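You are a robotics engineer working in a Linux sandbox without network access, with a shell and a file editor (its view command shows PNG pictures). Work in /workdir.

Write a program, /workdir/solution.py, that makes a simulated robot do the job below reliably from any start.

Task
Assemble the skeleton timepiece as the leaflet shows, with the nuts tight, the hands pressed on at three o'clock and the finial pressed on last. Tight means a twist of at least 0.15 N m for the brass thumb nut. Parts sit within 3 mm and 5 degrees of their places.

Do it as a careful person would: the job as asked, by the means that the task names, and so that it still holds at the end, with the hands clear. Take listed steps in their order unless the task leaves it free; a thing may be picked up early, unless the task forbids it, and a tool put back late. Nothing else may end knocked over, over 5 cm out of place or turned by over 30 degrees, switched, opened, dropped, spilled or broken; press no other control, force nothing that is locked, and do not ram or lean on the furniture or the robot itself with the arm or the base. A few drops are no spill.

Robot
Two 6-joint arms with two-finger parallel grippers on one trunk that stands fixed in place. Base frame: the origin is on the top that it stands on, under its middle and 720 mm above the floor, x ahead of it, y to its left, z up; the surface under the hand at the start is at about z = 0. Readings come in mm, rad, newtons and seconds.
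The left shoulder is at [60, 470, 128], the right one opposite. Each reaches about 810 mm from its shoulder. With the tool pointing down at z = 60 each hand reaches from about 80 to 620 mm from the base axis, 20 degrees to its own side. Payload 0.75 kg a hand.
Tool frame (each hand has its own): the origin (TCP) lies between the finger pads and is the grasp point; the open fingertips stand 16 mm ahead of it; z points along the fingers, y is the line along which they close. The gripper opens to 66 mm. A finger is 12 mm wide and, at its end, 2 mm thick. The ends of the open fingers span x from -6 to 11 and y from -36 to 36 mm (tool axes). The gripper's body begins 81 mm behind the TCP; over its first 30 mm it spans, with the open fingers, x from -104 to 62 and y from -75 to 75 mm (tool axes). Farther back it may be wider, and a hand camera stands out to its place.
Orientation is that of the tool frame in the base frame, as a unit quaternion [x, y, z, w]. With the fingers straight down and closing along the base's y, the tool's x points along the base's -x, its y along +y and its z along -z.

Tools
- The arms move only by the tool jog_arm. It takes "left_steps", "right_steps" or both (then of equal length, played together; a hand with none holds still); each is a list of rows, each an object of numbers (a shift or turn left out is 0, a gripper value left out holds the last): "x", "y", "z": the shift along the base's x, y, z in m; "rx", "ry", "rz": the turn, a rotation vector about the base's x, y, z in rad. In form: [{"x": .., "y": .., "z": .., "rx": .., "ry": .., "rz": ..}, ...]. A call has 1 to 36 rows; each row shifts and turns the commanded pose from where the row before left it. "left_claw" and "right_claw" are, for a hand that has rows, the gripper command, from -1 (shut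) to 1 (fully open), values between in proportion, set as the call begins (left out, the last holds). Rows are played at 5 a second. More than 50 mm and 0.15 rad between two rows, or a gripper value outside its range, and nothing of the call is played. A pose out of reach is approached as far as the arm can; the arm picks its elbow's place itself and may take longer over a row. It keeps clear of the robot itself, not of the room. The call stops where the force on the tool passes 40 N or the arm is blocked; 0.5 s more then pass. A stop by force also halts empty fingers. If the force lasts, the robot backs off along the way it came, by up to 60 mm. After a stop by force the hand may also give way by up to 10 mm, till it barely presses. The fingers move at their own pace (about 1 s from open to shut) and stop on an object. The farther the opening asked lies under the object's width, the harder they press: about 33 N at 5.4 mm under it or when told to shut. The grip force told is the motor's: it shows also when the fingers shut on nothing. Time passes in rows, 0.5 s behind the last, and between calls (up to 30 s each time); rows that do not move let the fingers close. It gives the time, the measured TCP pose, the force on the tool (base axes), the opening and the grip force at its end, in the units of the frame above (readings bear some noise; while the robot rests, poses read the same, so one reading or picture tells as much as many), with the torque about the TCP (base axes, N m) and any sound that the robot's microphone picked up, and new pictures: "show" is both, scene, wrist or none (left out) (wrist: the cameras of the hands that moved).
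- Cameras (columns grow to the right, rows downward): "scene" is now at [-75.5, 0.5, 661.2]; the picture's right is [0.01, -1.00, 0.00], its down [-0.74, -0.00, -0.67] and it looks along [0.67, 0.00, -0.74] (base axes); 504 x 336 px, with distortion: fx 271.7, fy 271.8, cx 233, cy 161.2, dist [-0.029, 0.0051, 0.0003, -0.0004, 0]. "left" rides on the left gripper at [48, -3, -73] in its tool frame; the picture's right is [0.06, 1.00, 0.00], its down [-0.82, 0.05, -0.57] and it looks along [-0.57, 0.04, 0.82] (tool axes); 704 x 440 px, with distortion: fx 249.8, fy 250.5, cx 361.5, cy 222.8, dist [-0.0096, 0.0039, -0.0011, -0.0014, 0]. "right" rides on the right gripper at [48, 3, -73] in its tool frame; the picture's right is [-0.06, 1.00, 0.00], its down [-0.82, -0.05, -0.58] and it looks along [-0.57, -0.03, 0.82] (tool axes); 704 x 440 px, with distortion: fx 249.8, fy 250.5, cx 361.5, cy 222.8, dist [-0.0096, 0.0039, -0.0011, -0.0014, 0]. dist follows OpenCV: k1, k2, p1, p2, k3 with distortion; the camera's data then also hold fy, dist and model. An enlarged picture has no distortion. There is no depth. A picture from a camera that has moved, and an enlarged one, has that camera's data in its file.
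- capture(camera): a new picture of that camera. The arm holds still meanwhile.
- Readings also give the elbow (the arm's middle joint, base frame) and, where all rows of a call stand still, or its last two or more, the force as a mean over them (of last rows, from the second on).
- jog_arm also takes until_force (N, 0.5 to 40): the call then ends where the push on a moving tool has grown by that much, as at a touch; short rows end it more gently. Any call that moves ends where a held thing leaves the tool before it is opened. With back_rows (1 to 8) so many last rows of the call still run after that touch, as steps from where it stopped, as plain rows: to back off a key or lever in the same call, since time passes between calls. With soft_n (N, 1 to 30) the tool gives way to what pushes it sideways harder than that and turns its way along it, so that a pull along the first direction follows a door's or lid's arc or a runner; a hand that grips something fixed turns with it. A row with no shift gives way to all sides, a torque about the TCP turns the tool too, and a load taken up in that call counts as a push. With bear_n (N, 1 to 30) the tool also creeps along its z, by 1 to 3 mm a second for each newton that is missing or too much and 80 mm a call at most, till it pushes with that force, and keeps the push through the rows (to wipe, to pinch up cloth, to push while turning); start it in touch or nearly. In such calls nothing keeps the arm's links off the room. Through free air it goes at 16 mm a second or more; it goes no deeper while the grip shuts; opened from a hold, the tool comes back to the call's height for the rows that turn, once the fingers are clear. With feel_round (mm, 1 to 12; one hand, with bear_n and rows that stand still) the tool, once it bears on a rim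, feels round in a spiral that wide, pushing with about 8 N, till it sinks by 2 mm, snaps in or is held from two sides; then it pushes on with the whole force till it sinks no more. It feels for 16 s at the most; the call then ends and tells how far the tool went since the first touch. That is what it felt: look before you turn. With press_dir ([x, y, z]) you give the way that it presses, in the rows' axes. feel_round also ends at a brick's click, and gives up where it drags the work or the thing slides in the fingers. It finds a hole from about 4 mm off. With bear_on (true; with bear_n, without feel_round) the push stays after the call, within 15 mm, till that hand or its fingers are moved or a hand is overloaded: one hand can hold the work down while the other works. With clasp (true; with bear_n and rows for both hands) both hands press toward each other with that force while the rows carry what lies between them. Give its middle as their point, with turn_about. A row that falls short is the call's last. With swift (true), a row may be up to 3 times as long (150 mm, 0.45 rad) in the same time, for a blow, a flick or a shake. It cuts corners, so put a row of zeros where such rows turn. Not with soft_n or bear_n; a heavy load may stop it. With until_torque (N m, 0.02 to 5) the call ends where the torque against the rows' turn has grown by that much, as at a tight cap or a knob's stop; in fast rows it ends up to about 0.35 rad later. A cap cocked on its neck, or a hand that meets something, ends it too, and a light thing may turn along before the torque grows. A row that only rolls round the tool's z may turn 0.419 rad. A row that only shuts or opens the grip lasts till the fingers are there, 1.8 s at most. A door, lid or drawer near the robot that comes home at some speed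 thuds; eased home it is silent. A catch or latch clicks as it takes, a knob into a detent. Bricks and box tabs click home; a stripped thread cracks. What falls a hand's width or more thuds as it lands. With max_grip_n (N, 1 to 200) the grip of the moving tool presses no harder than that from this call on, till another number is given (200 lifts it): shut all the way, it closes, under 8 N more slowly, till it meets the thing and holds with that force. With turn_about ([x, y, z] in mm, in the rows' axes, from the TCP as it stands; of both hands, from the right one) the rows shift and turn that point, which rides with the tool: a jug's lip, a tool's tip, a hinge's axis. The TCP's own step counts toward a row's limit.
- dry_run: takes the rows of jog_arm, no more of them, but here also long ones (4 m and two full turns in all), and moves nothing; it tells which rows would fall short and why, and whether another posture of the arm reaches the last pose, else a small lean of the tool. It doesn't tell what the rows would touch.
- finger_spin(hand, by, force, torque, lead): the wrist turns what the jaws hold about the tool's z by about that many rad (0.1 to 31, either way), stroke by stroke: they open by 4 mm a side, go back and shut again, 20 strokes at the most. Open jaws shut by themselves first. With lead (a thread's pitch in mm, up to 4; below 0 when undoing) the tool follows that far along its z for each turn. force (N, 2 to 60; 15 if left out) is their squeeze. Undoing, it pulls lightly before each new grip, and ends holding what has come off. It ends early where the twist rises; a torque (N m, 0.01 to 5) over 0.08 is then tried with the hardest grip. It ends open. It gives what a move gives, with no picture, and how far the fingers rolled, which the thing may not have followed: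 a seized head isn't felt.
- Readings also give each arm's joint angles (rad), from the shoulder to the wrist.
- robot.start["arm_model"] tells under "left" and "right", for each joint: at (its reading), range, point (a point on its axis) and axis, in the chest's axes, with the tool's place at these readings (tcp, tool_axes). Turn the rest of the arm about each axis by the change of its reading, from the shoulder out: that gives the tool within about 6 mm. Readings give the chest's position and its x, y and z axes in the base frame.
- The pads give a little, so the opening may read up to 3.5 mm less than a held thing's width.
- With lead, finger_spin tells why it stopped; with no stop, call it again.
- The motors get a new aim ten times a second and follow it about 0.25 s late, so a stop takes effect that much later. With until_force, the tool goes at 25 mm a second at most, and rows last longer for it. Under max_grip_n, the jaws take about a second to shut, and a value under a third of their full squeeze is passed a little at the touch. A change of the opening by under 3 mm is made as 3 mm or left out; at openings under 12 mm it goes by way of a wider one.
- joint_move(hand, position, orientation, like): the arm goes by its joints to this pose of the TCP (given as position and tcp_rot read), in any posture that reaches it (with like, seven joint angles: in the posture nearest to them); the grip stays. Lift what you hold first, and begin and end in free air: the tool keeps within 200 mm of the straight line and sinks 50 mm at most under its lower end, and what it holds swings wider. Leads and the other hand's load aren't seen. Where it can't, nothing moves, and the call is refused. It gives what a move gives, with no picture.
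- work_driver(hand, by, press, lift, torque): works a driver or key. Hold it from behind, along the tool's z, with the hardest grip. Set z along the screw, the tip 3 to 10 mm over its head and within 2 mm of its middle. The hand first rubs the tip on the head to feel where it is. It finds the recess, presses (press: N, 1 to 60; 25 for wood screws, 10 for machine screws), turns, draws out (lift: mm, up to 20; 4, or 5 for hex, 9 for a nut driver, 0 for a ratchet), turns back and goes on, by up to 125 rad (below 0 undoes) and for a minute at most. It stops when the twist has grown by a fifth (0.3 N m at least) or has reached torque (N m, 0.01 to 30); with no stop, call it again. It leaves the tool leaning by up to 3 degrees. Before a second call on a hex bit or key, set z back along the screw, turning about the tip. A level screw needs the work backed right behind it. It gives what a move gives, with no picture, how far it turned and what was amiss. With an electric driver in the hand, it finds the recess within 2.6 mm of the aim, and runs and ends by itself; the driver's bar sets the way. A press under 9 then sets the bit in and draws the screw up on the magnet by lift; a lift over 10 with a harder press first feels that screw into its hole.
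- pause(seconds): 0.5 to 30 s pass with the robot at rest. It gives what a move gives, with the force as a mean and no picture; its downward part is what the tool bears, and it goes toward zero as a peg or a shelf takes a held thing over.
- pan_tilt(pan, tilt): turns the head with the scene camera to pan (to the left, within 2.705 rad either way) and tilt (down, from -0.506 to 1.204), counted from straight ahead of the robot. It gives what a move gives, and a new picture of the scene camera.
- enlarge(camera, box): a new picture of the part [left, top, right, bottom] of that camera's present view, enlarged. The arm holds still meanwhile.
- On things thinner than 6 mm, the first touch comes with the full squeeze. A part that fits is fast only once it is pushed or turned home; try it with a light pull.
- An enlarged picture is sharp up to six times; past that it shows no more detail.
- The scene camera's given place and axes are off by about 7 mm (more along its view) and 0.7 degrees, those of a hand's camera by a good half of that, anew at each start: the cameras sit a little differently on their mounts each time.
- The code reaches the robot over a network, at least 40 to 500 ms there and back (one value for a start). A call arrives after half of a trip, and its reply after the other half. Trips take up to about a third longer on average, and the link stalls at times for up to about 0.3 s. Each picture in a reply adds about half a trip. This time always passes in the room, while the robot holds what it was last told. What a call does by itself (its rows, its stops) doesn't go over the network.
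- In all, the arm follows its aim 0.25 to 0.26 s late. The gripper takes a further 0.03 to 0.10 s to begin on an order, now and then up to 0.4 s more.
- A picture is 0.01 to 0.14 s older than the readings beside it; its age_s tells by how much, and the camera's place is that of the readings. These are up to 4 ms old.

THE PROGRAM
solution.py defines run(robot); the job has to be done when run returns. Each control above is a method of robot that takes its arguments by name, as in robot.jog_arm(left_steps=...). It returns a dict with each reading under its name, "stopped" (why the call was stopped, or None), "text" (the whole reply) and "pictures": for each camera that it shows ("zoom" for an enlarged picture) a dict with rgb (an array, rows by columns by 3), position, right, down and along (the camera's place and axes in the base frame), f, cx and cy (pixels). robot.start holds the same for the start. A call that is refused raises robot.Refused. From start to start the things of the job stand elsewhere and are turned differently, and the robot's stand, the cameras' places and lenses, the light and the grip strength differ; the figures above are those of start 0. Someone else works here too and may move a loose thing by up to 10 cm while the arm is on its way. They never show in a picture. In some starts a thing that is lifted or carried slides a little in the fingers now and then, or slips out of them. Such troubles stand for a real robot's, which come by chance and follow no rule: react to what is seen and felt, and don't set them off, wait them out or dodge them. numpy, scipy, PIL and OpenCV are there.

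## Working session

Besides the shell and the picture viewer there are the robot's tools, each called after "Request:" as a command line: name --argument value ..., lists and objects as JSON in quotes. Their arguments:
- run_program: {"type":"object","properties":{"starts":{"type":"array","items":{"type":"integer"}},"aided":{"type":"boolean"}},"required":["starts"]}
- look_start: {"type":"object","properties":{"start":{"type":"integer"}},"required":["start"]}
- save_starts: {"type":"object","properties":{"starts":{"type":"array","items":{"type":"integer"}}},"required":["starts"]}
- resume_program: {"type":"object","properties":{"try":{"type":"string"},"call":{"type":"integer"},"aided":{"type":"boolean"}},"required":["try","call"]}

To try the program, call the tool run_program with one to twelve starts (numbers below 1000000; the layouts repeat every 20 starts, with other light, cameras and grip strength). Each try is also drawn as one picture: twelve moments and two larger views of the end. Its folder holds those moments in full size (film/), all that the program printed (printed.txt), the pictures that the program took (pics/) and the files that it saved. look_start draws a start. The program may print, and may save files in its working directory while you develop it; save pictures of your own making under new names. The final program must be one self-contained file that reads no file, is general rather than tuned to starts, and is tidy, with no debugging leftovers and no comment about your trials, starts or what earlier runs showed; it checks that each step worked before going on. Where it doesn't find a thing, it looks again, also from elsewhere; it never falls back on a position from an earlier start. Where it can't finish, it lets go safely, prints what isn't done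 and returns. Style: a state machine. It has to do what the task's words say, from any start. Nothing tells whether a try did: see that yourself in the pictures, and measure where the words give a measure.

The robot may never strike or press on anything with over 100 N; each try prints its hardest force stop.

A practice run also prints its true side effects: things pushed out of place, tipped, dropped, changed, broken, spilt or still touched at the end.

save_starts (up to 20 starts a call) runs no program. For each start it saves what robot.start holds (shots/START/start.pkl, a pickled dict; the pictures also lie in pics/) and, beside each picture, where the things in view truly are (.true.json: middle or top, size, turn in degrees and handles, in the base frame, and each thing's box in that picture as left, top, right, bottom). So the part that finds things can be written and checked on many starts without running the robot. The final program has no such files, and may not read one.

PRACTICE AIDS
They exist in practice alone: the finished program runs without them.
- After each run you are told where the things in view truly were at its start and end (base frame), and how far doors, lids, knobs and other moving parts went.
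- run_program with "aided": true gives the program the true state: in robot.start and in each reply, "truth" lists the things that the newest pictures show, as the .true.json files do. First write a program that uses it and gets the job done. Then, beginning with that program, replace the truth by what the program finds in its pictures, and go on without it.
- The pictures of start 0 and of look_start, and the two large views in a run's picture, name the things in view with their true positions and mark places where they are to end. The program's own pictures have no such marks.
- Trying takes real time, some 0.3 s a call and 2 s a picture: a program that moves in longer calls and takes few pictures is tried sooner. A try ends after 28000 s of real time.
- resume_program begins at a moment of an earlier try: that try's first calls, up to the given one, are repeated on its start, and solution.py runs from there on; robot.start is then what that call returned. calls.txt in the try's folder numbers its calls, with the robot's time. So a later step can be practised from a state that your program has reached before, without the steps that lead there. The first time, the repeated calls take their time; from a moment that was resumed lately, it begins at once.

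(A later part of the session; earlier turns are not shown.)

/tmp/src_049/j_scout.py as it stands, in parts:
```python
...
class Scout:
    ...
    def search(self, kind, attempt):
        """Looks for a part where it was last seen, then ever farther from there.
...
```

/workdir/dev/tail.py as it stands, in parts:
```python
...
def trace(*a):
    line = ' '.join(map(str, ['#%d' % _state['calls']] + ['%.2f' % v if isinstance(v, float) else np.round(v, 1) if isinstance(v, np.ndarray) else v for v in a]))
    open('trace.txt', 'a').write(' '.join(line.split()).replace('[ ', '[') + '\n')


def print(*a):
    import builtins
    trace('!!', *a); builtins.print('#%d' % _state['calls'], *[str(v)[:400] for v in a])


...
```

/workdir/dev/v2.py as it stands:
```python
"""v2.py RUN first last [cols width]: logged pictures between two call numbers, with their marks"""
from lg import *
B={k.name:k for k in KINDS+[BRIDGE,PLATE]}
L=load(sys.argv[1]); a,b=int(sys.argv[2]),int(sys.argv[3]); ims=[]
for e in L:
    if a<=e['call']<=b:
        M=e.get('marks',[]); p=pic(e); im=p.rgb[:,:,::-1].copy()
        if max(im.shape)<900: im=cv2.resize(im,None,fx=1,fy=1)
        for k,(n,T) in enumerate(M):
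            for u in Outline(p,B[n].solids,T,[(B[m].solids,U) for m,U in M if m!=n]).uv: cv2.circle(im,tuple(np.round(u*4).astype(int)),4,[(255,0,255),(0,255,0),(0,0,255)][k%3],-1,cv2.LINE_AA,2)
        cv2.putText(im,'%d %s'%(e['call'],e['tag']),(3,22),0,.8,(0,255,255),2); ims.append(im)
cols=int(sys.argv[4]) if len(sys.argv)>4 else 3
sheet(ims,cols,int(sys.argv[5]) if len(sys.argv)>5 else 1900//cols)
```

Request:
run_program --starts '[161,164,170,172,173,176,177,178]'

```text
start 161: the program ran to its end; ended at 1869 s after 1205 calls; force stops 0; side effects: none; picture: runs/049_start161/film.png
truly, at the start (base frame, mm): mainspring barrel middle [540.0, 387.0, 30.0], turned 137.0 degrees; center wheel middle [380.0, 398.0, 22.0], turned 32.0 degrees; third wheel middle [410.0, 284.0, 32.0], turned -179.0 degrees; fourth wheel middle [479.0, 180.0, 32.0], turned -100.0 degrees; escape wheel middle [346.0, 265.0, 32.0], turned 38.0 degrees; pallet anchor middle [331.0, 197.0, 32.0], turned -90.0 degrees; brass pillar middle [306.0, 335.0, 33.0], turned -90.0 degrees; brass pillar middle [252.0, 167.0, 33.0], turned 29.0 degrees; bridge bar middle [281.0, 0.0, 24.0], turned -90.0 degrees; clock face middle [422.0, -353.0, 19.0], turned -101.0 degrees; bell stem middle [514.0, -77.0, 35.0], turned 4.0 degrees; steel bell middle [481.0, -270.0, 20.0], turned -90.0 degrees; brass thumb nut middle [271.0, -180.0, 17.0], turned 70.0 degrees; brass thumb nut middle [331.0, -242.0, 17.0], turned 33.0 degrees; brass thumb nut middle [316.0, -330.0, 17.0], turned -90.0 degrees; short hour pointer middle [406.0, -195.0, 15.0], turned -90.0 degrees
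truly, at the end (base frame, mm): mainspring barrel middle [395.0, 74.0, 58.0], turned 99.0 degrees; center wheel middle [394.0, 37.0, 58.0], turned -13.0 degrees; third wheel middle [394.0, 3.0, 58.0], turned -67.0 degrees; fourth wheel middle [394.0, -27.0, 58.0], turned -146.0 degrees; brass pillar middle [394.0, 117.0, 58.0], turned 164.0 degrees; bridge bar middle [394.0, 6.0, 85.0], turned -90.0 degrees; clock face middle [394.0, 37.0, 91.0], turned -90.0 degrees; bell stem middle [454.0, -52.0, 61.0], turned 51.0 degrees; steel bell middle [454.0, -51.0, 78.0], turned -67.0 degrees; brass thumb nut middle [394.0, 117.0, 95.0], turned -4.0 degrees; brass thumb nut middle [454.0, -51.0, 94.0], turned 17.0 degrees; short hour pointer middle [394.0, 31.0, 104.0], turned -90.0 degrees; long minute pointer middle [404.0, 37.0, 114.0], turned -91.0 degrees; brass finial middle [394.0, 37.0, 126.0], turned -37.0 degrees; timepiece leaflet middle [640.0, -285.0, 133.0], turned -90.0 degrees
#1205 calls 1205 robot time 1868.5 wall 5738 cpu 180

start 164: the program ran to its end; ended at 1874 s after 1310 calls; force stops 0; side effects: none; picture: runs/049_start164/film.png
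truly, at the start (base frame, mm): mainspring barrel middle [540.0, 312.0, 30.0], turned -147.0 degrees; center wheel middle [386.0, 285.0, 32.0], turned -90.0 degrees; third wheel middle [476.0, 200.0, 32.0], turned -90.0 degrees; fourth wheel middle [430.0, 121.0, 32.0], turned 92.0 degrees; escape wheel middle [223.0, 48.0, 32.0], turned 79.0 degrees; pallet anchor middle [331.0, 147.0, 32.0], turned -90.0 degrees; brass pillar middle [254.0, 373.0, 8.0], turned 1.0 degrees; brass pillar middle [261.0, 114.0, 33.0], turned -135.0 degrees; bridge bar middle [281.0, -50.0, 24.0], turned -90.0 degrees; clock face middle [372.0, -453.0, 12.0], turned 161.0 degrees; bell stem middle [511.0, -222.0, 35.0], turned -58.0 degrees; steel bell middle [487.0, -352.0, 20.0], turned 45.0 degrees; brass thumb nut middle [307.0, -217.0, 17.0], turned 57.0 degrees; brass thumb nut middle [334.0, -340.0, 17.0], turned 130.0 degrees; brass thumb nut middle [316.0, -380.0, 17.0], turned -90.0 degrees; short hour pointer middle [419.0, -212.0, 15.0], turned -134.0 degrees
truly, at the end (base frame, mm): mainspring barrel middle [396.0, 25.0, 58.0], turned 148.0 degrees; center wheel middle [397.0, -12.0, 58.0], turned -122.0 degrees; third wheel middle [397.0, -46.0, 58.0], turned 114.0 degrees; fourth wheel middle [396.0, -76.0, 58.0], turned 125.0 degrees; escape wheel middle [397.0, -102.0, 58.0], turned 77.0 degrees; pallet anchor middle [397.0, -123.0, 58.0], turned -91.0 degrees; brass pillar middle [396.0, -156.0, 58.0], turned 147.0 degrees; brass pillar middle [396.0, 68.0, 58.0], turned 11.0 degrees; bridge bar middle [397.0, -43.0, 85.0], turned -90.0 degrees; clock face middle [397.0, -11.0, 91.0], turned -89.0 degrees; bell stem middle [457.0, -99.0, 61.0], turned -103.0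 degrees; steel bell middle [457.0, -99.0, 78.0], turned 90.0 degrees; brass thumb nut middle [456.0, -100.0, 94.0], turned -20.0 degrees; brass thumb nut middle [396.0, 68.0, 95.0], turned -22.0 degrees; brass thumb nut middle [396.0, -156.0, 95.0], turned -35.0 degrees; short hour pointer middle [396.0, -17.0, 104.0], turned -90.0 degrees
#314 step 6, relay: stopped in row 3 (left hand): the held thing left the tool; the commanded pose is now the measured one
#333 step 6, pick: stopped in row 6 (right hand): the held thing left the tool; the commanded pose is now the measured one
#1150 step 17, pick: the fingers were stopped on their way down
#1310 calls 1310 robot time 1874.3 wall 5202 cpu 370

start 170: the program ran to its end; ended at 2001 s after 1521 calls; force stops 0; side effects: none; picture: runs/049_start170/film.png
truly, at the start (base frame, mm): mainspring barrel middle [476.0, 335.0, 32.0], turned -90.0 degrees; center wheel middle [387.0, 374.0, 32.0], turned 152.0 degrees; third wheel middle [476.0, 250.0, 32.0], turned -90.0 degrees; fourth wheel middle [411.0, 190.0, 32.0], turned -90.0 degrees; escape wheel middle [261.0, 161.0, 32.0], turned -134.0 degrees; pallet anchor middle [358.0, 196.0, 32.0], turned 101.0 degrees; brass pillar middle [255.0, 381.0, 33.0], turned 57.0 degrees; bridge bar middle [281.0, 0.0, 24.0], turned -90.0 degrees; clock face middle [389.0, -251.0, 18.0], turned -36.0 degrees; bell stem middle [501.0, -214.0, 35.0], turned 59.0 degrees; steel bell middle [393.0, -386.0, 20.0], turned -82.0 degrees; brass thumb nut middle [241.0, -157.0, 17.0], turned 127.0 degrees; brass thumb nut middle [326.0, -260.0, 17.0], turned -90.0 degrees; brass thumb nut middle [334.0, -418.0, 7.0], turned -111.0 degrees; short hour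 pointer middle [416.0, -179.0, 15.0], turned 160.0 degrees; brass finial middle [497.0, -319.0, 17.0], turned -27.0 degrees
truly, at the end (base frame, mm): mainspring barrel middle [395.0, 76.0, 58.0], turned -149.0 degrees; brass pillar middle [396.0, 118.0, 58.0], turned 151.0 degrees; bridge bar middle [396.0, 5.0, 85.0], turned -90.0 degrees; clock face middle [389.0, -251.0, 18.0], turned -36.0 degrees; steel bell middle [456.0, -50.0, 78.0], turned -83.0 degrees; brass thumb nut middle [396.0, 118.0, 95.0], turned -109.0 degrees; brass thumb nut middle [462.0, -64.0, 94.0], turned 137.0 degrees; long minute pointer middle [467.0, -383.0, 15.0], turned -97.0 degrees; brass finial middle [497.0, -319.0, 17.0], turned -26.0 degrees; timepiece leaflet middle [640.0, -285.0, 133.0], turned -90.0 degrees
#367 step 7, pick: the part is not seen in the fingers
#391 step 7, pick: stopped in row 6 (right hand): the held thing left the tool; the commanded pose is now the measured one
#975 step 14, screw: it is not where it was
#992 step 14, check: the part is not seen on its post
#1137 step 14, pick: it is not where it was
#1364 step 14, pick: it is not where it was
#1445 step 14, pick: it is not where it was
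#1521 not done: brass thumb nut, clock face, hour hand, minute hand, finial
#1521 calls 1521 robot time 2001.1 wall 4797 cpu 358

start 172: the program ran to its end; ended at 2133 s after 1291 calls; force stops 0; side effects: none; picture: runs/049_start172/film.png
truly, at the start (base frame, mm): mainspring barrel middle [514.0, 438.0, 32.0], turned -146.0 degrees; center wheel middle [386.0, 385.0, 32.0], turned -90.0 degrees; third wheel middle [437.0, 293.0, 32.0], turned 126.0 degrees; fourth wheel middle [419.0, 230.0, 32.0], turned 1.0 degrees; escape wheel middle [216.0, 175.0, 32.0], turned -179.0 degrees; pallet anchor middle [354.0, 246.0, 32.0], turned -118.0 degrees; brass pillar middle [293.0, 466.0, 8.0], turned 1.0 degrees; brass pillar middle [225.0, 116.0, 33.0], turned -159.0 degrees; bridge bar middle [281.0, 50.0, 24.0], turned -90.0 degrees; clock face middle [388.0, -226.0, 18.0], turned -119.0 degrees; bell stem middle [403.0, -164.0, 35.0], turned 83.0 degrees; steel bell middle [481.0, -220.0, 20.0], turned -90.0 degrees; brass thumb nut middle [326.0, -140.0, 17.0], turned -90.0 degrees; brass thumb nut middle [326.0, -210.0, 17.0], turned -90.0 degrees; brass thumb nut middle [314.0, -353.0, 11.0], turned -4.0 degrees; short hour pointer middle [494.0, -105.0, 15.0], turned 172.0 degrees
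truly, at the end (base frame, mm): mainspring barrel middle [397.0, 125.0, 58.0], turned 127.0 degrees; center wheel middle [397.0, 88.0, 58.0], turned -112.0 degrees; third wheel middle [397.0, 54.0, 58.0], turned 81.0 degrees; fourth wheel middle [396.0, 24.0, 58.0], turned -25.0 degrees; escape wheel middle [396.0, -3.0, 58.0], turned -172.0 degrees; brass pillar middle [397.0, 168.0, 58.0], turned -14.0 degrees; bridge bar middle [396.0, 57.0, 85.0], turned -90.0 degrees; clock face middle [396.0, 89.0, 91.0], turned -90.0 degrees; bell stem middle [457.0, 0.0, 61.0], turned 69.0 degrees; steel bell middle [457.0, 0.0, 78.0], turned 22.0 degrees; brass thumb nut middle [397.0, 168.0, 95.0], turned -98.0 degrees; brass thumb nut middle [457.0, 0.0, 94.0], turned 43.0 degrees; short hour pointer middle [397.0, 83.0, 104.0], turned -91.0 degrees; long minute pointer middle [407.0, 88.0, 114.0], turned -90.0 degrees; brass finial middle [397.0, 88.0, 126.0], turned -71.0 degrees; timepiece leaflet middle [650.0, -245.0, 133.0], turned -92.0 degrees
#988 step 15, pick: the fingers were stopped on their way down
#1291 calls 1291 robot time 2132.9 wall 5948 cpu 326

start 173: the program ran to its end; ended at 1513 s after 1167 calls; force stops 0; side effects: none; picture: runs/049_start173/film.png
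truly, at the start (base frame, mm): mainspring barrel middle [543.0, 368.0, 29.0], turned 54.0 degrees; center wheel middle [377.0, 408.0, 20.0], turned 168.0 degrees; third wheel middle [492.0, 266.0, 32.0], turned -67.0 degrees; fourth wheel middle [411.0, 190.0, 32.0], turned -90.0 degrees; escape wheel middle [366.0, 255.0, 32.0], turned -90.0 degrees; pallet anchor middle [340.0, 202.0, 32.0], turned 54.0 degrees; brass pillar middle [330.0, 318.0, 33.0], turned 133.0 degrees; bridge bar middle [281.0, 0.0, 24.0], turned -90.0 degrees; bell stem middle [373.0, -187.0, 35.0], turned -152.0 degrees; steel bell middle [501.0, -389.0, 20.0], turned -1.0 degrees; brass thumb nut middle [241.0, -175.0, 17.0], turned -134.0 degrees; brass thumb nut middle [326.0, -260.0, 17.0], turned -90.0 degrees; brass thumb nut middle [316.0, -330.0, 17.0], turned -90.0 degrees; short hour pointer middle [416.0, -175.0, 15.0], turned -152.0 degrees; long minute pointer middle [485.0, -273.0, 15.0], turned -68.0 degrees; timepiece back plate middle [418.0, 0.0, 68.0], turned -90.0 degrees
truly, at the end (base frame, mm): mainspring barrel middle [396.0, 75.0, 58.0], turned -32.0 degrees; center wheel middle [396.0, 38.0, 58.0], turned -60.0 degrees; third wheel middle [396.0, 4.0, 58.0], turned -111.0 degrees; fourth wheel middle [397.0, -26.0, 58.0], turned 133.0 degrees; escape wheel middle [396.0, -53.0, 58.0], turned -124.0 degrees; brass pillar middle [396.0, -106.0, 58.0], turned 67.0 degrees; brass pillar middle [396.0, 118.0, 58.0], turned 45.0 degrees; bridge bar middle [396.0, 5.0, 85.0], turned -90.0 degrees; clock face middle [396.0, 37.0, 91.0], turned -90.0 degrees; bell stem middle [456.0, -50.0, 61.0], turned -144.0 degrees; steel bell middle [457.0, -49.0, 78.0], turned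 46.0 degrees; brass thumb nut middle [396.0, 118.0, 95.0], turned -174.0 degrees; brass thumb nut middle [456.0, -50.0, 94.0], turned -73.0 degrees; short hour pointer middle [396.0, 33.0, 104.0], turned -90.0 degrees; long minute pointer middle [406.0, 38.0, 114.0], turned -90.0 degrees; brass finial middle [396.0, 38.0, 126.0], turned 38.0 degrees
#1027 step 16, pick: it is not where it was
#1167 calls 1167 robot time 1513.4 wall 4564 cpu 215

start 176: the program ran to its end; ended at 2065 s after 1366 calls; force stops 0; side effects: none; picture: runs/049_start176/film.png
truly, at the start (base frame, mm): mainspring barrel middle [505.0, 405.0, 28.0], turned -63.0 degrees; center wheel middle [424.0, 402.0, 22.0], turned 0.0 degrees; third wheel middle [460.0, 321.0, 32.0], turned -93.0 degrees; fourth wheel middle [493.0, 175.0, 32.0], turned -165.0 degrees; pallet anchor middle [331.0, 197.0, 32.0], turned -90.0 degrees; brass pillar middle [331.0, 343.0, 33.0], turned 5.0 degrees; brass pillar middle [221.0, 118.0, 33.0], turned 56.0 degrees; bridge bar middle [281.0, 0.0, 24.0], turned -90.0 degrees; clock face middle [423.0, -382.0, 17.0], turned 98.0 degrees; bell stem middle [517.0, -170.0, 35.0], turned 79.0 degrees; steel bell middle [486.0, -295.0, 20.0], turned 62.0 degrees; brass thumb nut middle [253.0, -171.0, 17.0], turned 114.0 degrees; brass thumb nut middle [327.0, -204.0, 17.0], turned -18.0 degrees; brass thumb nut middle [316.0, -330.0, 17.0], turned -90.0 degrees; short hour pointer middle [457.0, -200.0, 15.0], turned -7.0 degrees; clock job board middle [366.0, 0.0, 12.0], turned -90.0 degrees
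truly, at the end (base frame, mm): mainspring barrel middle [396.0, 75.0, 58.0], turned -58.0 degrees; center wheel middle [396.0, 38.0, 58.0], turned -35.0 degrees; third wheel middle [396.0, 5.0, 58.0], turned -159.0 degrees; fourth wheel middle [396.0, -26.0, 58.0], turned -175.0 degrees; escape wheel middle [396.0, -52.0, 58.0], turned 22.0 degrees; brass pillar middle [396.0, 118.0, 58.0], turned -163.0 degrees; bridge bar middle [395.0, 7.0, 85.0], turned -90.0 degrees; clock face middle [395.0, 38.0, 91.0], turned -90.0 degrees; bell stem middle [456.0, -49.0, 61.0], turned 121.0 degrees; steel bell middle [456.0, -49.0, 78.0], turned 101.0 degrees; brass thumb nut middle [396.0, -105.0, 95.0], turned 11.0 degrees; brass thumb nut middle [456.0, -49.0, 94.0], turned -88.0 degrees; short hour pointer middle [396.0, 33.0, 104.0], turned -90.0 degrees; long minute pointer middle [406.0, 39.0, 114.0], turned -88.0 degrees; brass finial middle [396.0, 39.0, 126.0], turned -48.0 degrees; timepiece leaflet middle [640.0, -285.0, 133.0], turned -90.0 degrees
#138 step 1, pick: the fingers were stopped on their way down
#397 step 5, regrip: the fingers were stopped on their way down
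#406 step 5, check: the part is not seen on its post
#1366 calls 1366 robot time 2065.3 wall 6511 cpu 263

start 177: the program ran to its end; ended at 1783 s after 1303 calls; force stops 0; side effects: none; picture: runs/049_start177/film.png
truly, at the start (base frame, mm): mainspring barrel middle [529.0, 327.0, 32.0], turned 92.0 degrees; center wheel middle [379.0, 426.0, 20.0], turned 128.0 degrees; third wheel middle [360.0, 317.0, 32.0], turned -103.0 degrees; fourth wheel middle [426.0, 175.0, 32.0], turned 16.0 degrees; pallet anchor middle [495.0, 210.0, 32.0], turned -116.0 degrees; brass pillar middle [313.0, 422.0, 8.0], turned 179.0 degrees; bridge bar middle [281.0, 0.0, 24.0], turned -90.0 degrees; clock face middle [350.0, -316.0, 17.0], turned 85.0 degrees; bell stem middle [396.0, -209.0, 35.0], turned -149.0 degrees; steel bell middle [483.0, -257.0, 20.0], turned -79.0 degrees; brass thumb nut middle [250.0, -177.0, 17.0], turned 64.0 degrees; brass thumb nut middle [326.0, -260.0, 17.0], turned -90.0 degrees; brass thumb nut middle [327.0, -379.0, 17.0], turned -147.0 degrees; short hour pointer middle [352.0, -192.0, 15.0], turned 140.0 degrees; long minute pointer middle [393.0, -395.0, 12.0], turned -51.0 degrees; timepiece back plate middle [418.0, 0.0, 68.0], turned -90.0 degrees
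truly, at the end (base frame, mm): mainspring barrel middle [394.0, 75.0, 58.0], turned -9.0 degrees; center wheel middle [395.0, 38.0, 58.0], turned -34.0 degrees; third wheel middle [394.0, 4.0, 58.0], turned -162.0 degrees; fourth wheel middle [395.0, -26.0, 58.0], turned 21.0 degrees; escape wheel middle [396.0, -53.0, 58.0], turned -94.0 degrees; pallet anchor middle [395.0, -74.0, 58.0], turned -90.0 degrees; brass pillar middle [396.0, -106.0, 58.0], turned 103.0 degrees; brass pillar middle [395.0, 118.0, 58.0], turned 115.0 degrees; bridge bar middle [394.0, 7.0, 85.0], turned -90.0 degrees; clock face middle [394.0, 37.0, 91.0], turned -90.0 degrees; bell stem middle [456.0, -49.0, 61.0], turned -139.0 degrees; steel bell middle [456.0, -49.0, 78.0], turned -49.0 degrees; brass thumb nut middle [394.0, 118.0, 95.0], turned 52.0 degrees; brass thumb nut middle [455.0, -50.0, 94.0], turned -82.0 degrees; brass thumb nut middle [396.0, -106.0, 95.0], turned -94.0 degrees; short hour pointer middle [395.0, 32.0, 104.0], turned -89.0 degrees
#879 step 14, pick: stopped in row 6 (right hand): the held thing left the tool; the commanded pose is now the measured one
#892 step 14, pick: it is not where it was
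#1303 calls 1303 robot time 1783.2 wall 5590 cpu 260

start 178: the program ran to its end; ended at 1716 s after 1091 calls; force stops 0; side effects: none; picture: runs/049_start178/film.png
truly, at the start (base frame, mm): mainspring barrel middle [471.0, 382.0, 32.0], turned 7.0 degrees; center wheel middle [318.0, 366.0, 32.0], turned -29.0 degrees; third wheel middle [426.0, 250.0, 32.0], turned -90.0 degrees; fourth wheel middle [393.0, 177.0, 32.0], turned 170.0 degrees; escape wheel middle [296.0, 293.0, 32.0], turned -86.0 degrees; pallet anchor middle [281.0, 197.0, 32.0], turned -90.0 degrees; bridge bar middle [231.0, 0.0, 24.0], turned -90.0 degrees; clock face middle [424.0, -234.0, 17.0], turned 150.0 degrees; bell stem middle [335.0, -217.0, 35.0], turned 88.0 degrees; steel bell middle [305.0, -403.0, 17.0], turned 82.0 degrees; brass thumb nut middle [276.0, -260.0, 17.0], turned -90.0 degrees; brass thumb nut middle [278.0, -302.0, 17.0], turned 100.0 degrees; short hour pointer middle [372.0, -197.0, 15.0], turned -60.0 degrees; long minute pointer middle [399.0, -388.0, 15.0], turned 177.0 degrees; brass finial middle [400.0, -348.0, 17.0], turned -177.0 degrees; timepiece back plate middle [368.0, 0.0, 68.0], turned -90.0 degrees
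truly, at the end (base frame, mm): mainspring barrel middle [347.0, 74.0, 58.0], turned -56.0 degrees; center wheel middle [346.0, 37.0, 58.0], turned -65.0 degrees; third wheel middle [346.0, 3.0, 58.0], turned -148.0 degrees; fourth wheel middle [347.0, -27.0, 58.0], turned 147.0 degrees; escape wheel middle [347.0, -54.0, 58.0], turned -120.0 degrees; pallet anchor middle [346.0, -74.0, 58.0], turned -90.0 degrees; brass pillar middle [346.0, -106.0, 58.0], turned 111.0 degrees; brass pillar middle [347.0, 117.0, 58.0], turned -14.0 degrees; bridge bar middle [346.0, 6.0, 85.0], turned -90.0 degrees; clock face middle [346.0, 37.0, 91.0], turned -91.0 degrees; bell stem middle [407.0, -51.0, 61.0], turned 89.0 degrees; steel bell middle [407.0, -50.0, 78.0], turned -144.0 degrees; brass thumb nut middle [346.0, 117.0, 95.0], turned -83.0 degrees; brass thumb nut middle [406.0, -51.0, 94.0], turned -142.0 degrees; short hour pointer middle [346.0, 32.0, 104.0], turned -90.0 degrees; long minute pointer middle [356.0, 37.0, 114.0], turned -91.0 degrees
#1091 calls 1091 robot time 1716.0 wall 5057 cpu 174
```

```bash
cd /workdir; awk '/^#9[3-9][0-9]|^#1[0-5][0-9][0-9]/' runs/049_start170/trace.txt | cut -c1-170 | head -120
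```

```text
#932 find 0.96 [301.7 -293. 20.5] [2.5 0.5 -0.9] 89.51
#934 find 0.84 [302. -293.6 20.9] [0.3 -0.6 0.4] 89.84
#937 shut 20.40 23.00 [0. 0.7 0.5] [-1.6 0.2 2.9]
#939 held 0.86 pad [-0.4 0.1 -1.2] turn [-0.2 -0.5 -0.2] opening 20.40
#942 plate 0.80 131 [-0.4 -4.2 -1. ] [-0.3 0.1 0. ]
#942 offset [3.9 4.3 26.6] tilt [0.3 -0.4 0.1] [6.7 12.3 0.8]
#944 offset [0.9 -0.6 6.8] tilt [-0.5 -1.1 -0.3] [7.6 13. -0.1]
#946 offset [-1.3 -5.7 5.4] tilt [-1. -0. -0.8] [2.7 5.2 -0.3]
#948 offset [-0.1 -2.4 5.6] tilt [-1. -1.2 -0.1] [1.8 4. -0.8]
#950 offset [-1.1 -4.9 5.5] tilt [-1.1 -0.6 -0.3] [0.5 1.8 -0.9]
#952 offset [-0.9 -5.6 1.1] tilt [-1.5 0.2 -0.4] [-8.6 -10.6 7. ]
#952 blocked; bias [-0.2 0. 1.1]
#954 offset [-0.9 -3.1 8.8] tilt [-1.2 -1.2 -0.2] [7. 13.1 -1. ]
#956 offset [0.4 0.1 0.2] tilt [-1. 0.3 1.4] [-2.7 -5.5 1.3]
#958 offset [-0. -1.6 5.2] tilt [-1.3 -0.1 1. ] [2. 2.7 -4.1]
#960 offset [-0.1 0.9 3.9] tilt [-0.4 -0.2 1.1] [-1.2 -1.9 0.6]
#962 offset [-1. -1.9 3.3] tilt [-0.5 -0. 0.5] [0.8 1.3 -0.9]
#964 offset [-0.1 0.7 3.6] tilt [-0.8 -1.3 0.9] [2.1 4.6 -1.4]
#966 offset [0.4 0.6 -0.1] tilt [-0.8 -0.9 1.1] [-6.3 -9.2 4.6]
#966 stir
#968 offset [4.6 -2.9 -4.2] tilt [-2.2 -0.6 1. ] [0. -1.7 5.8]
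#972 strokes right 20.00 12
#975 find 0.26 [466.9 -56.7 95.2] [4.4 -8.4 0.3] 0.01
#975 !! step 14, screw: it is not where it was
#982 sight_plate 0.78 [0.6 0.3 -0.3]
#986 sight_plate 0.82 [0.1 0.9 -0.4]
#989 plate 0.65 25 [-1.8 -0. -0.1] [-0. 0.1 0.6]
#989 check 0.39 [-4.6 -1.8 1.8] [0.1 0.2 0. ] []
#992 check 0.27 [-1.4 0.3 2.8] [0. 0.1 -0. ] []
#992 !! step 14, check: the part is not seen on its post
#999 sight_plate 0.78 [-0.2 -0.9 -0.6]
#1003 sight_plate 0.83 [0.1 0.8 -0.2]
#1003 !! aim lost [-0. -0.1 0.1 -0. -0. 0. ]
#1024 hunch brass thumb nut [290.5 -59.3 21.6] 88.02 0.74 0.11 []
#1037 !! aim lost [-0. 0. -0.1 -0. 0. -0. ]
#1046 !! aim lost [0. 0. -0.1 0. 0. -0. ]
#1080 hunch brass thumb nut [290.7 -56. 11.5] 65.16 0.74 0.56 []
#1084 hunch brass thumb nut [297.2 -56.7 11.6] 67.17 0.67 0.56 []
#1090 hunch brass thumb nut [296.4 -56.1 11.5] 66.20 0.70 0.56 []
#1133 == brass thumb nut right final cost 61.02 pitch 60 h 12.00 from [290.7 -56. 11.5] 65 to [463.2 -47.2 89. ] 0
#1137 find 0.21 [280.5 -75. 14.5] [-10.2 -13. 5.8] 70.37
#1137 !! step 14, pick: it is not where it was
#1158 hunch brass thumb nut [289. -54.1 21.5] 65.85 0.69 0.00 []
#1166 hunch brass thumb nut [289.5 -53.7 21.5] 65.67 0.69 0.00 []
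#1170 hunch brass thumb nut [277.7 -54.5 23.1] 112.17 0.71 0.00 []
#1228 hunch brass thumb nut [290. -59.4 21.6] 88.22 0.74 0.08 []
#1316 hunch brass thumb nut [290.3 -58.3 22.7] 102.78 0.73 0.06 []
#1318 hunch clock face [393.7 -249.3 18.3] 8.24 0.81 0.75 []
#1332 hunch brass thumb nut [275.2 -58.7 22.7] 102.84 0.68 0.10 []
#1332 missing ['brass thumb nut'] 17
#1350 hunch brass thumb nut [289.3 -56.4 11.5] 65.37 0.73 0.55 []
#1354 hunch brass thumb nut [290. -56.2 11.5] 65.41 0.71 0.57 []
#1360 hunch brass thumb nut [290.9 -55.9 11.4] 63.80 0.81 0.56 []
#1360 == brass thumb nut left final cost 69.45 pitch -60 h 13.91 from [290.9 -55.9 11.4] 64 to [463.2 -47.2 89. ] 0
#1364 find 0.35 [298.3 -71.3 5.7] [7.4 -9.6 -2.8] 64.19
#1364 !! step 14, pick: it is not where it was
#1367 !! aim lost [0. 0. -0.1 -0. 0. 0. ]
#1387 hunch brass thumb nut [291. -61.4 21.5] 65.13 0.66 0.51 []
#1393 hunch brass thumb nut [291.2 -55.9 11.5] 64.94 0.72 0.52 []
#1395 hunch brass thumb nut [278.3 -61.1 21.5] 65.16 0.62 0.50 []
#1442 == brass thumb nut left final cost 51.95 pitch -30 h 10.90 from [291. -61.4 21.5] 65 to [463.2 -47.2 89. ] 0
#1445 find 0.22 [278.1 -63.3 15.5] [-12.9 4. -3.2] 68.90
#1445 !! step 14, pick: it is not where it was
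#1467 hunch brass thumb nut [287.5 -54.2 23.1] 112.08 0.68 0.00 []
#1475 hunch brass thumb nut [289.3 -54.3 21.5] 66.11 0.72 0.00 []
#1521 !! not done: brass thumb nut, clock face, hour hand, minute hand, finial
#1521 !! calls 1521 robot time 2001.10 wall 4797 cpu 358
```

```bash
cd /workdir; cat src/j_scout.py; cat src/h_scene.py
```

```text
# ------------------------------------------------------- getting about, looking

# Views of the plate for the left arm (mirrored for the right): place on the plate, distance, bearing, lean.
PLATE_VIEWS = [((0, 0), 330, 0, 10), ((0, 60), 230, -50, 15), ((0, 0), 250, -70, 30), ((0, -30), 200, -20, 35),
               ((0, 60), 280, -150, 0), ((0, 40), 330, 40, 5), ((-20, 30), 170, -60, 25), ((0, 30), 260, -10, 15),
               ((0, 20), 300, -40, 5), ((0, 50), 220, 20, 20)]
CELLS = [np.array([x, side * y, 20.0]) for side in (1, -1)
         for x, y in [(200, 130), (350, 130), (500, 130), (500, 380), (350, 380), (200, 380)]]
SURE = 0.66


class Scout:
    """Moves the arms about above the bench, and keeps the scene up to date with their cameras."""

    def __init__(self, robot):
        self.arms = [Arm(robot, "left"), Arm(robot, "right")]
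        self.calibration = Calibration(self.arms)
        self.scene = Scene()
        self.false_leads, self.hunches, self.examined, self.last_seen = [], [], [], {}

    @staticmethod
    def rest(arm):
        point = arm.shoulder * [1, 0.85, 0] + [220, 0, 260]
        T = pose(point, tool_axes(arm.bearing(point), 0))
        if np.linalg.norm(arm.tool()[:3, 3] - point) > 40:
            arm.travel(T)

    def travel(self, arm, T, opening=None):
        """Takes one arm to a pose, with the other out of its way."""
        self.rest(self.arms[1 - self.arms.index(arm)])
        arm.travel(T, opening)

    def nearest_arm(self, point):
        return min(self.arms, key=lambda arm: np.linalg.norm(arm.shoulder - point))

    def view(self, arm, point, distance, bearing=0.0, lean=0.1, slant=0.17):
        """Takes the camera to where it sees a point, as nearly in the wanted way as it can."""
        X, room = hand_points(OPEN)
        ways = [(abs(extra) + 0.3 * pull + farther / 150, farther, pull, extra)
                for extra in rad(np.arange(-10, 50, 5)) for pull in (0, 0.3, 0.6, 1) for farther in (0, 20, 45, 80)]
        for _, farther, pull, extra in sorted(ways):
            T = arm.viewpoint(point, distance + farther, bearing + pull * wrap(arm.bearing(point) - bearing), lean + extra, slant)
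            hand = apply(T, X)
            clear = hand[:, 2].min() > CARRY_HEIGHT and arm.crowding(T) < 10
            if clear and arm.leeway(T) > 0.15 and (self.scene.distances(hand) - room).min() > 10:
                self.travel(arm, T, OPEN)
                return True
        return False

    # The plate

    def sight_plate(self, arm, view, reach, calibrated):
        """Looks at the plate in one way; gives its fit if it shows well."""
        (x, y), distance, bearing, lean = view
        if not self.view(arm, apply(self.scene.plate.T, [x, -arm.sign * y, 20]), distance, -arm.sign * rad(bearing), rad(lean)):
            return None
        shape = self.scene.assembly()
        fit = seek_plate(arm.picture(), arm.mat, shape, self.scene.plate.T, reach)
        if fit is None:
            return None
        picture = arm.picture(apply(fit.T, PLATE.corners))
        if calibrated:
            fit = fit_level(picture, shape, fit.T)
        else:
            fit = fit_edges([picture], shape, fit.T, np.zeros(3), stiffness(0.02, 5), (6, 4, 3, 2, 2))
        trace('sight_plate', fit.support, fit.T[:3, 3] - self.scene.plate.T[:3, 3]) if calibrated else 0  #dev
        return fit if fit.support > 0.65 else None

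    def calibrate(self, arm):
        arm.find_mount()
        good = 0
        for view in PLATE_VIEWS:
            if fit := self.sight_plate(arm, view, 40 if good else 150, False):
                self.scene.move_plate(self.calibration.learn(arm, fit))
                good += 1
            if good == 6:
                break
        if good < 3:
            raise Mishap("the plate was not made out")
        arm.gauge_friction()

    def locate_plate(self):
        """Finds the plate anew, in case it was moved."""
        seen = 0
        for view, arm in product(PLATE_VIEWS[:4], self.arms):
            if fit := self.sight_plate(arm, view, 30 if seen else 120, True):
                self.scene.move_plate(Calibration.plate_at([*fit.T[:2, 3], heading(fit.T[:3, 0])]))
                seen += 1
            if seen == 2:
                return
        raise Mishap("the plate was not made out")

    # The parts

    def missing(self, kinds):
        """Those of the kinds of which fewer parts are known than the leaflet needs."""
        known = [part.kind for part in self.scene.parts]
        return [kind for kind in kinds if known.count(kind) < sum(step.kind is kind for step in LEAFLET)]

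    def accept(self, guess):
        """Notes a guessed part, unless its place is taken, it has twice proved false there, or all of its kind are mounted."""
        kind, middle = guess.kind, apply(guess.T, guess.kind.centre)
        taken = any(np.linalg.norm(middle - part.middle) < 9 for part in self.scene.parts)
        failures = sum(part.kind is kind and np.linalg.norm(middle - part.middle) < 9 for part in self.false_leads)
        mounted = sum(part.kind is kind and part.mounted for part in self.scene.parts)
        if taken or failures > 1 or mounted == sum(step.kind is kind for step in LEAFLET):
            return False
        self.scene.add(Thing(kind, guess.T))
        return True

    def lose(self, part, place, genuine):
        """Forgets a part, which is to be sought again from some place."""
        self.scene.parts.remove(part)
        self.false_leads += [part] * (not genuine)
        if genuine or part.kind not in self.last_seen:
            self.last_seen[part.kind] = np.r_[place[:2], 20]

    def close_look(self, point, bearing):
        """A sighting of a point, or None. On the plate it is taken more steeply, and along the bridge."""
        arm, plate, slant = self.nearest_arm(point), None, 0.45
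        if point[2] > PLATE_LEVEL and SHEET.distance(apply(inv(self.scene.plate.T), [*point[:2], PLATE_LEVEL])[None]) < 1:
            plate, slant, bearing = self.scene.plate.T, 0.17, arm.bearing(point) + bearing / 3
        if not self.view(arm, point, 220, bearing, slant=slant):
            return None
        return Sighting(arm.picture(point + ring(52, 0, 8)), arm.mat, point, plate)

    def examine(self, spots, wanted, bearing):
        """Looks closely at spots (each with the picture that showed it); gives the looks that left doubt."""
        doubts = []
        for seen_in, point in spots:
            near = [other for other in self.examined if np.linalg.norm(point - other) < 12]
            near += [doubt for doubt in doubts if np.linalg.norm(point - doubt.point) < 24]
            if near or self.scene.accounts_for(seen_in, point) or not set(self.missing(wanted)) - {BRIDGE}:
                continue
            self.examined.append(point)
            sighting = self.close_look(point, bearing)
            while sighting and not self.scene.accounts_for(sighting.picture, point):
                guess = sighting.identify(KINDS, self.scene.things(), False)
                if not (guess and guess.trust > SURE and self.accept(guess)):
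                    doubts.append(sighting)
                    break
        return doubts

    def resolve(self, doubts, wanted, bearing):
        """Tries the missing kinds, in any posture, on close looks that showed no part standing flat.

        What seems to be there is looked at from another side, too.
        """
        for sighting in doubts:
            kinds = [kind for kind in self.missing(wanted) if kind is not BRIDGE]
            unknown = kinds and not self.scene.accounts_for(sighting.picture, sighting.point)
            guess = unknown and sighting.identify(kinds, self.scene.things(), True)
            if guess and guess.trust > 0.5:
                middle = apply(guess.T, guess.kind.centre)
                other = self.close_look(middle, bearing - 1.9 * np.sign(middle[1]))
                trust = other.weigh(guess, self.scene.things()) if other else guess.trust - 0.1
                trace('hunch', guess.kind.name, middle, np.degrees(angle(guess.T[:3, 2], EZ)), guess.trust, trust, _tr(_NAMES.get(guess.kind.name, guess.kind.name), middle))  #dev
                guess.trust = (guess.trust + trust) / 2
                if not (guess.trust > SURE and self.accept(guess)):
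                    self.hunches.append(guess)

    def follow_hunches(self):
        """Makes do with doubtful sightings of parts that are still missing."""
        for guess in sorted(self.hunches, key=lambda guess: -guess.trust):
            if guess.trust > 0.48 and self.missing([guess.kind]):
                self.accept(guess)

    def sweep(self, points, wanted, bearing=0.0, only_new=False):
        """Looks down on these points, then closely at what stands out there; gives the wide pictures."""
        views, doubts, faint = [], [], []
        for arm in self.arms:
            spots = []
            for point in points:
                if self.nearest_arm(point) is arm and self.view(arm, point, 330, bearing):
                    picture = arm.picture()
                    views.append((picture, arm.mat))
                    if BRIDGE in self.missing(wanted):
                        fit = seek_bridge(picture, arm.mat, pose(point), 200, self.scene.things())
                        if fit and fit.support > 0.6:
                            closer = arm.picture(apply(fit.T, ring(55, 0, 8)))
                            self.scene.add(Thing(BRIDGE, turn_bridge(closer, fit.T)))
                    spots += [(strength, picture, picture.on_level(picture.project(spot), 24)[0])
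                              for spot, strength in bench_plan(picture, arm.mat).spots(self.scene.things(), 385)
                              if not only_new or self.scene.aside(spot[None])[1] > 4]
            doubts += self.examine([spot[1:] for spot in spots if spot[0] > 0.6], wanted, bearing)
            faint += [spot for spot in spots if spot[0] <= 0.6]
        self.resolve(doubts, wanted, bearing)
        faint = [spot[1:] for spot in sorted(faint, key=lambda spot: -spot[0]) if not self.scene.accounts_for(*spot[1:])]
        self.resolve(self.examine(faint[:2 + len(points) // 3], wanted, bearing), wanted, bearing)
        return views

    def sweep_plate(self, wanted, bearing):
        """Looks for what has fallen on the plate: from both ends and steeply, so as to see past the bridge."""
        plate = self.scene.plate.T
        for arm in self.arms:
            point = apply(plate, [15, -arm.sign * 65, 0])
            if self.missing(wanted) and self.view(arm, point, 260, arm.bearing(point) + bearing / 2):
                picture = arm.picture(apply(plate, SHEET.corners))
                plan = Plan(picture, arm.mat, plate[:3, 3], 150, BENCH_DENSITY, plate)
                spots = islice(plan.spots([Thing(POSTS, plate)] + self.scene.parts, 385), 2)
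                spots = [(picture, picture.on_level(picture.project(spot), PLATE_LEVEL + 12)[0]) for spot, _ in spots]
                self.resolve(self.examine(spots, wanted, bearing), wanted, bearing)

    def survey(self, bearing):
        """Makes out all loose parts afresh, and the clutter among them."""
        self.hunches, self.examined = [], []
        self.scene.parts = [part for part in self.scene.parts if part.mounted]
        views = self.sweep(CELLS, KINDS + [BRIDGE], bearing)
        self.follow_hunches()
        self.scene.map_clutter(views)

    def search(self, kind, attempt):
        """Looks for a part where it was last seen, then ever farther from there.

        The first time, what lay there from the start is passed over; later it is all seen from other sides.
        """
        self.hunches, self.examined = [], []
        place, known, bearing = self.last_seen.get(kind), len(self.scene.parts), (0, 0.8, -0.8)[attempt % 3]
        cells = CELLS + [plate := self.scene.plate.middle]
        for cell in cells if place is None else [place] + sorted(cells, key=lambda cell: np.linalg.norm(cell - place)):
            if cell is plate:
                self.sweep_plate([kind], bearing)
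            else:
                self.sweep([cell], [kind], bearing, place is not None and attempt % 3 == 0)
            if any(part.kind is kind for part in self.scene.parts[known:]):
                return True
        self.follow_hunches()
        return False


# ------------------------------------------------------------------- scene

BENCH, BENCH_HALF, BENCH_DENSITY = np.array([400.0, 0, 12]), np.array([320, 560]), 0.7
CARRY_HEIGHT, MAT_BEVEL = 150, 2.5


def bench_plan(picture, mat):
    return Plan(picture, mat, BENCH, BENCH_HALF, BENCH_DENSITY)


def signed_distance(mask):
    out, within = (cv2.distanceTransform(m.astype(np.uint8), cv2.DIST_L2, 5) for m in (~mask, mask))
    return np.minimum(out, 1000) / BENCH_DENSITY - np.minimum(within, 1000) / BENCH_DENSITY


class Scene:
    """What is known to be on the bench: the plate, the parts, the mat, and low or bulky clutter."""

    def __init__(self):
        self.plate = Thing(PLATE, pose([400, 0, PLATE_LEVEL]))
        self.parts, self.tried_grips = [], []
        self.maps, self.mat_back = None, 525

    def things(self, without=None):
        return [thing for thing in [self.plate] + self.parts if thing is not without]

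    def screens(self, point, reach, without=None):
        return [(thing.kind.solids, thing.T) for thing in self.things(without)
                if np.linalg.norm(thing.middle - point) < reach + thing.kind.radius]

    def assembly(self):
        """The shape of the plate with what is mounted on it."""
        return PLATE.solids + [Mounted(part.kind.solids, inv(self.plate.T) @ part.T) for part in self.parts if part.mounted]

    def move_plate(self, T):
        shift = T @ inv(self.plate.T)
        for thing in [self.plate] + [part for part in self.parts if part.mounted]:
            thing.T = shift @ thing.T

    def accounts_for(self, picture, point):
        """Whether a known part is seen at a point."""
        return any(picture.covers(apply(part.T, part.kind.corners), point, 4) for part in self.parts)

    def map_clutter(self, views):
        """Marks what no view shows as ground and no known thing accounts for."""
        blue = ground = low = strange = False
        for picture, mat in views:
            plan = bench_plan(picture, mat)
            near, unknown = plan.within(430), ~plan.covered(self.things())
            blue, ground = blue | plan.blue & near, ground | (plan.ground > 0.7) & near
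            low = low | (plan.small() > 0.5) & unknown & near
            strange = strange | (plan.strange() > 0.5) & unknown
        blue = cv2.morphologyEx(blue.astype(np.uint8), cv2.MORPH_OPEN, np.ones((15, 15), np.uint8))
        mat = cv2.fillConvexPoly(np.zeros_like(blue), cv2.boxPoints(cv2.minAreaRect(cv2.findNonZero(blue))).astype(np.int32), 1)
        covered = np.zeros_like(blue)
        cv2.fillConvexPoly(covered, cv2.convexHull(self.cells(apply(self.plate.T, PLATE.corners))), 1)
        masks = mat > 0, low & ~ground, bulky(strange & ~ground & (covered == 0), BENCH_DENSITY)
        self.maps = np.dstack([signed_distance(mask) for mask in masks]) - [MAT_BEVEL, 0, 0]
        self.mat_back = plan.points[mat > 0][:, 0].max()

    def add(self, part):
        """Notes a part. What was taken for clutter in its place is the part itself."""
        self.parts.append(part)
        if self.maps is not None:
            footprint = np.zeros(self.maps.shape[:2], np.uint8)
            cv2.fillConvexPoly(footprint, cv2.convexHull(self.cells(apply(part.T, part.kind.corners))), 1)
            self.maps[..., 1] = signed_distance((self.maps[..., 1] < 0) & ~grown(footprint, 7 * BENCH_DENSITY))

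    @staticmethod
    def cells(X):
        cells = (np.clip(X[..., :2] - BENCH[:2], -BENCH_HALF, BENCH_HALF - 3) + BENCH_HALF) * BENCH_DENSITY
        return np.round(cells).astype(np.int32)

    def aside(self, X):
        """How far points are, seen from above, from the mat, from low clutter and from bulky things."""
        if self.maps is None:
            return np.zeros(len(X)), np.full(len(X), 100.0), self.mat_back + 10 - X[:, 0]
        cells = self.cells(X)
        return self.maps[cells[:, 1], cells[:, 0]].T

    def free_places(self, part):
        """The roomiest level place for a part in each of some stretches of the bench."""
        X = np.array([[x, y, 35.0] for x in range(190, 500, 10) for y in range(-300, 300, 10)])
        mat, low, bulk = self.aside(X)
        gaps = [thing.kind.distance(apply(inv(thing.T), X - EZ * 15)) for thing in self.things(part)]
        room = np.minimum.reduce(gaps + [low + 8, bulk - 20, np.abs(mat) + 14]) - min(part.kind.radius, 30)
        X[:, 2], merit = np.where(mat < 0, MAT, TABLE), np.minimum(room, 30) - 0.02 * np.abs(X[:, 0] - 300) - 5 * (mat > 0)
        stretches = [np.flatnonzero((X[:, 1] >= y) & (X[:, 1] < y + 120) & (room > 10)) for y in range(-300, 300, 120)]
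        return [X[stretch[merit[stretch].argmax()]] for stretch in stretches if len(stretch)]

    def distances(self, X, without=None):
        """How far each point is from everything (up to 25 mm), and how far from bulky things if they stand upright.

        Bulky things rise behind the mat at least as steeply as the leaflet. Height over the mat
        or the table counts for more than other distances, as it is known better.
        """
        flat = X.reshape(-1, 3)
        z, (mat, low, bulk) = flat[:, 2], self.aside(flat)
        d = np.minimum.reduce([2.4 * (z - TABLE), outside(mat, 2.4 * (z - MAT), -999, 0), outside(low, z, -99, 24),
                               np.maximum(bulk - 8, 0.57 * z - 0.82 * (flat[:, 0] - self.mat_back - 8))])
        for thing in self.things(without):
            corners = apply(thing.T, thing.kind.corners)
            near = np.flatnonzero(z < corners[:, 2].max() + 25)
            near = near[((flat[near, :2] > corners.min(0)[:2] - 25) & (flat[near, :2] < corners.max(0)[:2] + 25)).all(1)]
            d[near] = np.minimum(d[near], thing.kind.distance(apply(inv(thing.T), flat[near])))
        return np.stack([np.minimum(d, 25), outside(bulk - 8, z, -99, 93)]).reshape(2, *X.shape[:-1])


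@lru_cache(64)
def hand_points(opening):
    """Points on the fingers and the gripper's body (tool frame), and the extra room that each needs."""
    points, room = [], []
    for back in (0, 3, 7, 12, 18, 25, 33, 42, 52, 62):
        for side in (-1, 1):
            a, b, c, d = finger_section(back, opening, side)
            rim = [a, b, c, d, (a + c) / 2, (b + d) / 2] + [(a + b) / 2, (c + d) / 2, (3 * b + d) / 4, (b + 3 * d) / 4] * (back > 20)
            points += rim
            room += [0.06 * back] * len(rim)
    body = [(x, y, -81) for x in np.linspace(-104, 62, 10) for y in np.linspace(-75, 75, 9)]
    body += [(x, y, z) for z in (-100, -125) for x in (-104, 70) for y in np.linspace(-75, 75, 9)]
    body += [(x, y, -68) for x in (38, 62) for y in (-22, 0, 22)]
    return np.vstack([points, body]), np.r_[room, [9] * len(body)]
```

```bash
cd /workdir/dev; python v2.py 049_start170 952 975 4 420 2>&1 | tail -2; python - <<'EOF'
import glob,re,numpy as np
rows=[]
for f in sorted(glob.glob('/workdir/runs/04[5-9]_start*/trace.txt')):
    L=open(f).read().splitlines()
    for i,l in enumerate(L):
        if ' strokes ' in l:
            o=[k for k in L[max(0,i-4):i] if ' offset ' in k]
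            if not o: continue
            v=np.array([float(x) for x in re.search(r'offset \[(.*?)\]',o[-1]).group(1).split()])
            bell=any('== brass thumb' in k for k in L[:i]) and [k for k in L[:i] if '== brass thumb' in k][-1]
            to=re.search(r'to \[(.*?)\]',bell).group(1).split()
            nxt=[k for k in L[i+1:i+4] if 'find' in k]
            rows.append((np.hypot(*v[:2]),f.split('/')[-2],v,to[:2],nxt[0][:70] if nxt else ''))
rows.sort(key=lambda r:-r[0]); print(len(rows))
for r in rows[:16]: print('%.1f'%r[0],*r[1:])
print(np.percentile([r[0] for r in rows],[50,75,90,95]))
EOF
```

```text
120
5.4 049_start170 [ 4.6 -2.9 -4.2] ['462.5', '-48.3'] #975 find 0.26 [466.9 -56.7 95.2] [4.4 -8.4 0.3] 0.01
3.0 045_start72 [ 0.9  2.9 -5.5] ['393.2', '-58.5'] #764 find 0.97 [395.5 -56.4 94.5] [2.3 2.1 0.3] 0.31
2.8 046_start118 [-1.6 -2.3 -9.2] ['410.4', '-47.7'] #847 find 0.28 [417.4 -48.4 102.7] [7. -0.7 6.7] 0.09
2.7 045_start55 [-0.4 -2.7 -6.1] ['395.6', '166.9'] #669 find 0.96 [396.2 166.4 95.8] [0.6 -0.5 1.8] 0.14
2.7 046_start118 [ 0.7 -2.6 -4.9] ['348.8', '119.7'] #561 find 0.98 [349.4 119.9 94.8] [0.6 0.1 0.1] 0.24
2.7 048_start154 [-0.9 -2.5 -5.1] ['399.7', '120.6'] #583 find 0.94 [400.5 121.4 94.3] [0.8 0.9 1.4] 0.31
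2.6 045_start54 [-0.4 -2.6 -5.3] ['399.3', '121.7'] #673 find 1.02 [398.1 121.5 94.2] [-1.3 -0.1 1. ] 0.13
2.6 047_start130 [ 0.4 -2.6 -5.2] ['401.9', '120.1'] #611 find 0.96 [397.1 120.2 94.3] [-4.8 0.1 0.3] 0.42
2.6 046_start107 [-0.9 -2.4 -5.3] ['400.6', '117.9'] #600 find 0.95 [399.1 116.9 95.2] [-1.5 -1. 1. ] 0.21
2.5 048_start140 [-0.4 -2.5 -5.3] ['396.2', '119.9'] #577 find 0.99 [393.3 120. 94.6] [-2.9 0.2 0.1] 0.21
2.5 047_start132 [-1.2 -2.2 -5.9] ['400.2', '166.'] #605 find 0.95 [399.5 167. 94.9] [-0.7 1. 2. ] 0.09
2.5 047_start138 [ 0.5 -2.4 -5.3] ['349.5', '118.6'] #572 find 0.92 [347.9 118.3 94.2] [-1.6 -0.4 0. ] 0.24
2.4 048_start154 [ 0.8  2.3 -5.4] ['401.3', '-103.4'] #739 find 0.95 [401.5 -103.6 94.2] [0.2 -0.2 0.6] 0.25
2.4 047_start138 [ 1.8 -1.6 -5.2] ['409.9', '-49.2'] #854 find 0.97 [409.9 -50.8 94. ] [0. -1.6 0.1] 0.23
2.4 048_start159 [ 2.   1.3 -6. ] ['456.8', '-53.2'] #933 find 0.96 [455.8 -53.8 93.3] [-1.1 -0.6 0.9] 0.19
2.3 047_start136 [ 0.4 -2.3 -5.3] ['395.5', '118.2'] #641 find 0.97 [394. 118.1 94.9] [-1.5 -0.1 0.6] 0.06
[1.35275473 1.81792718 2.43679623 2.63191313]
```

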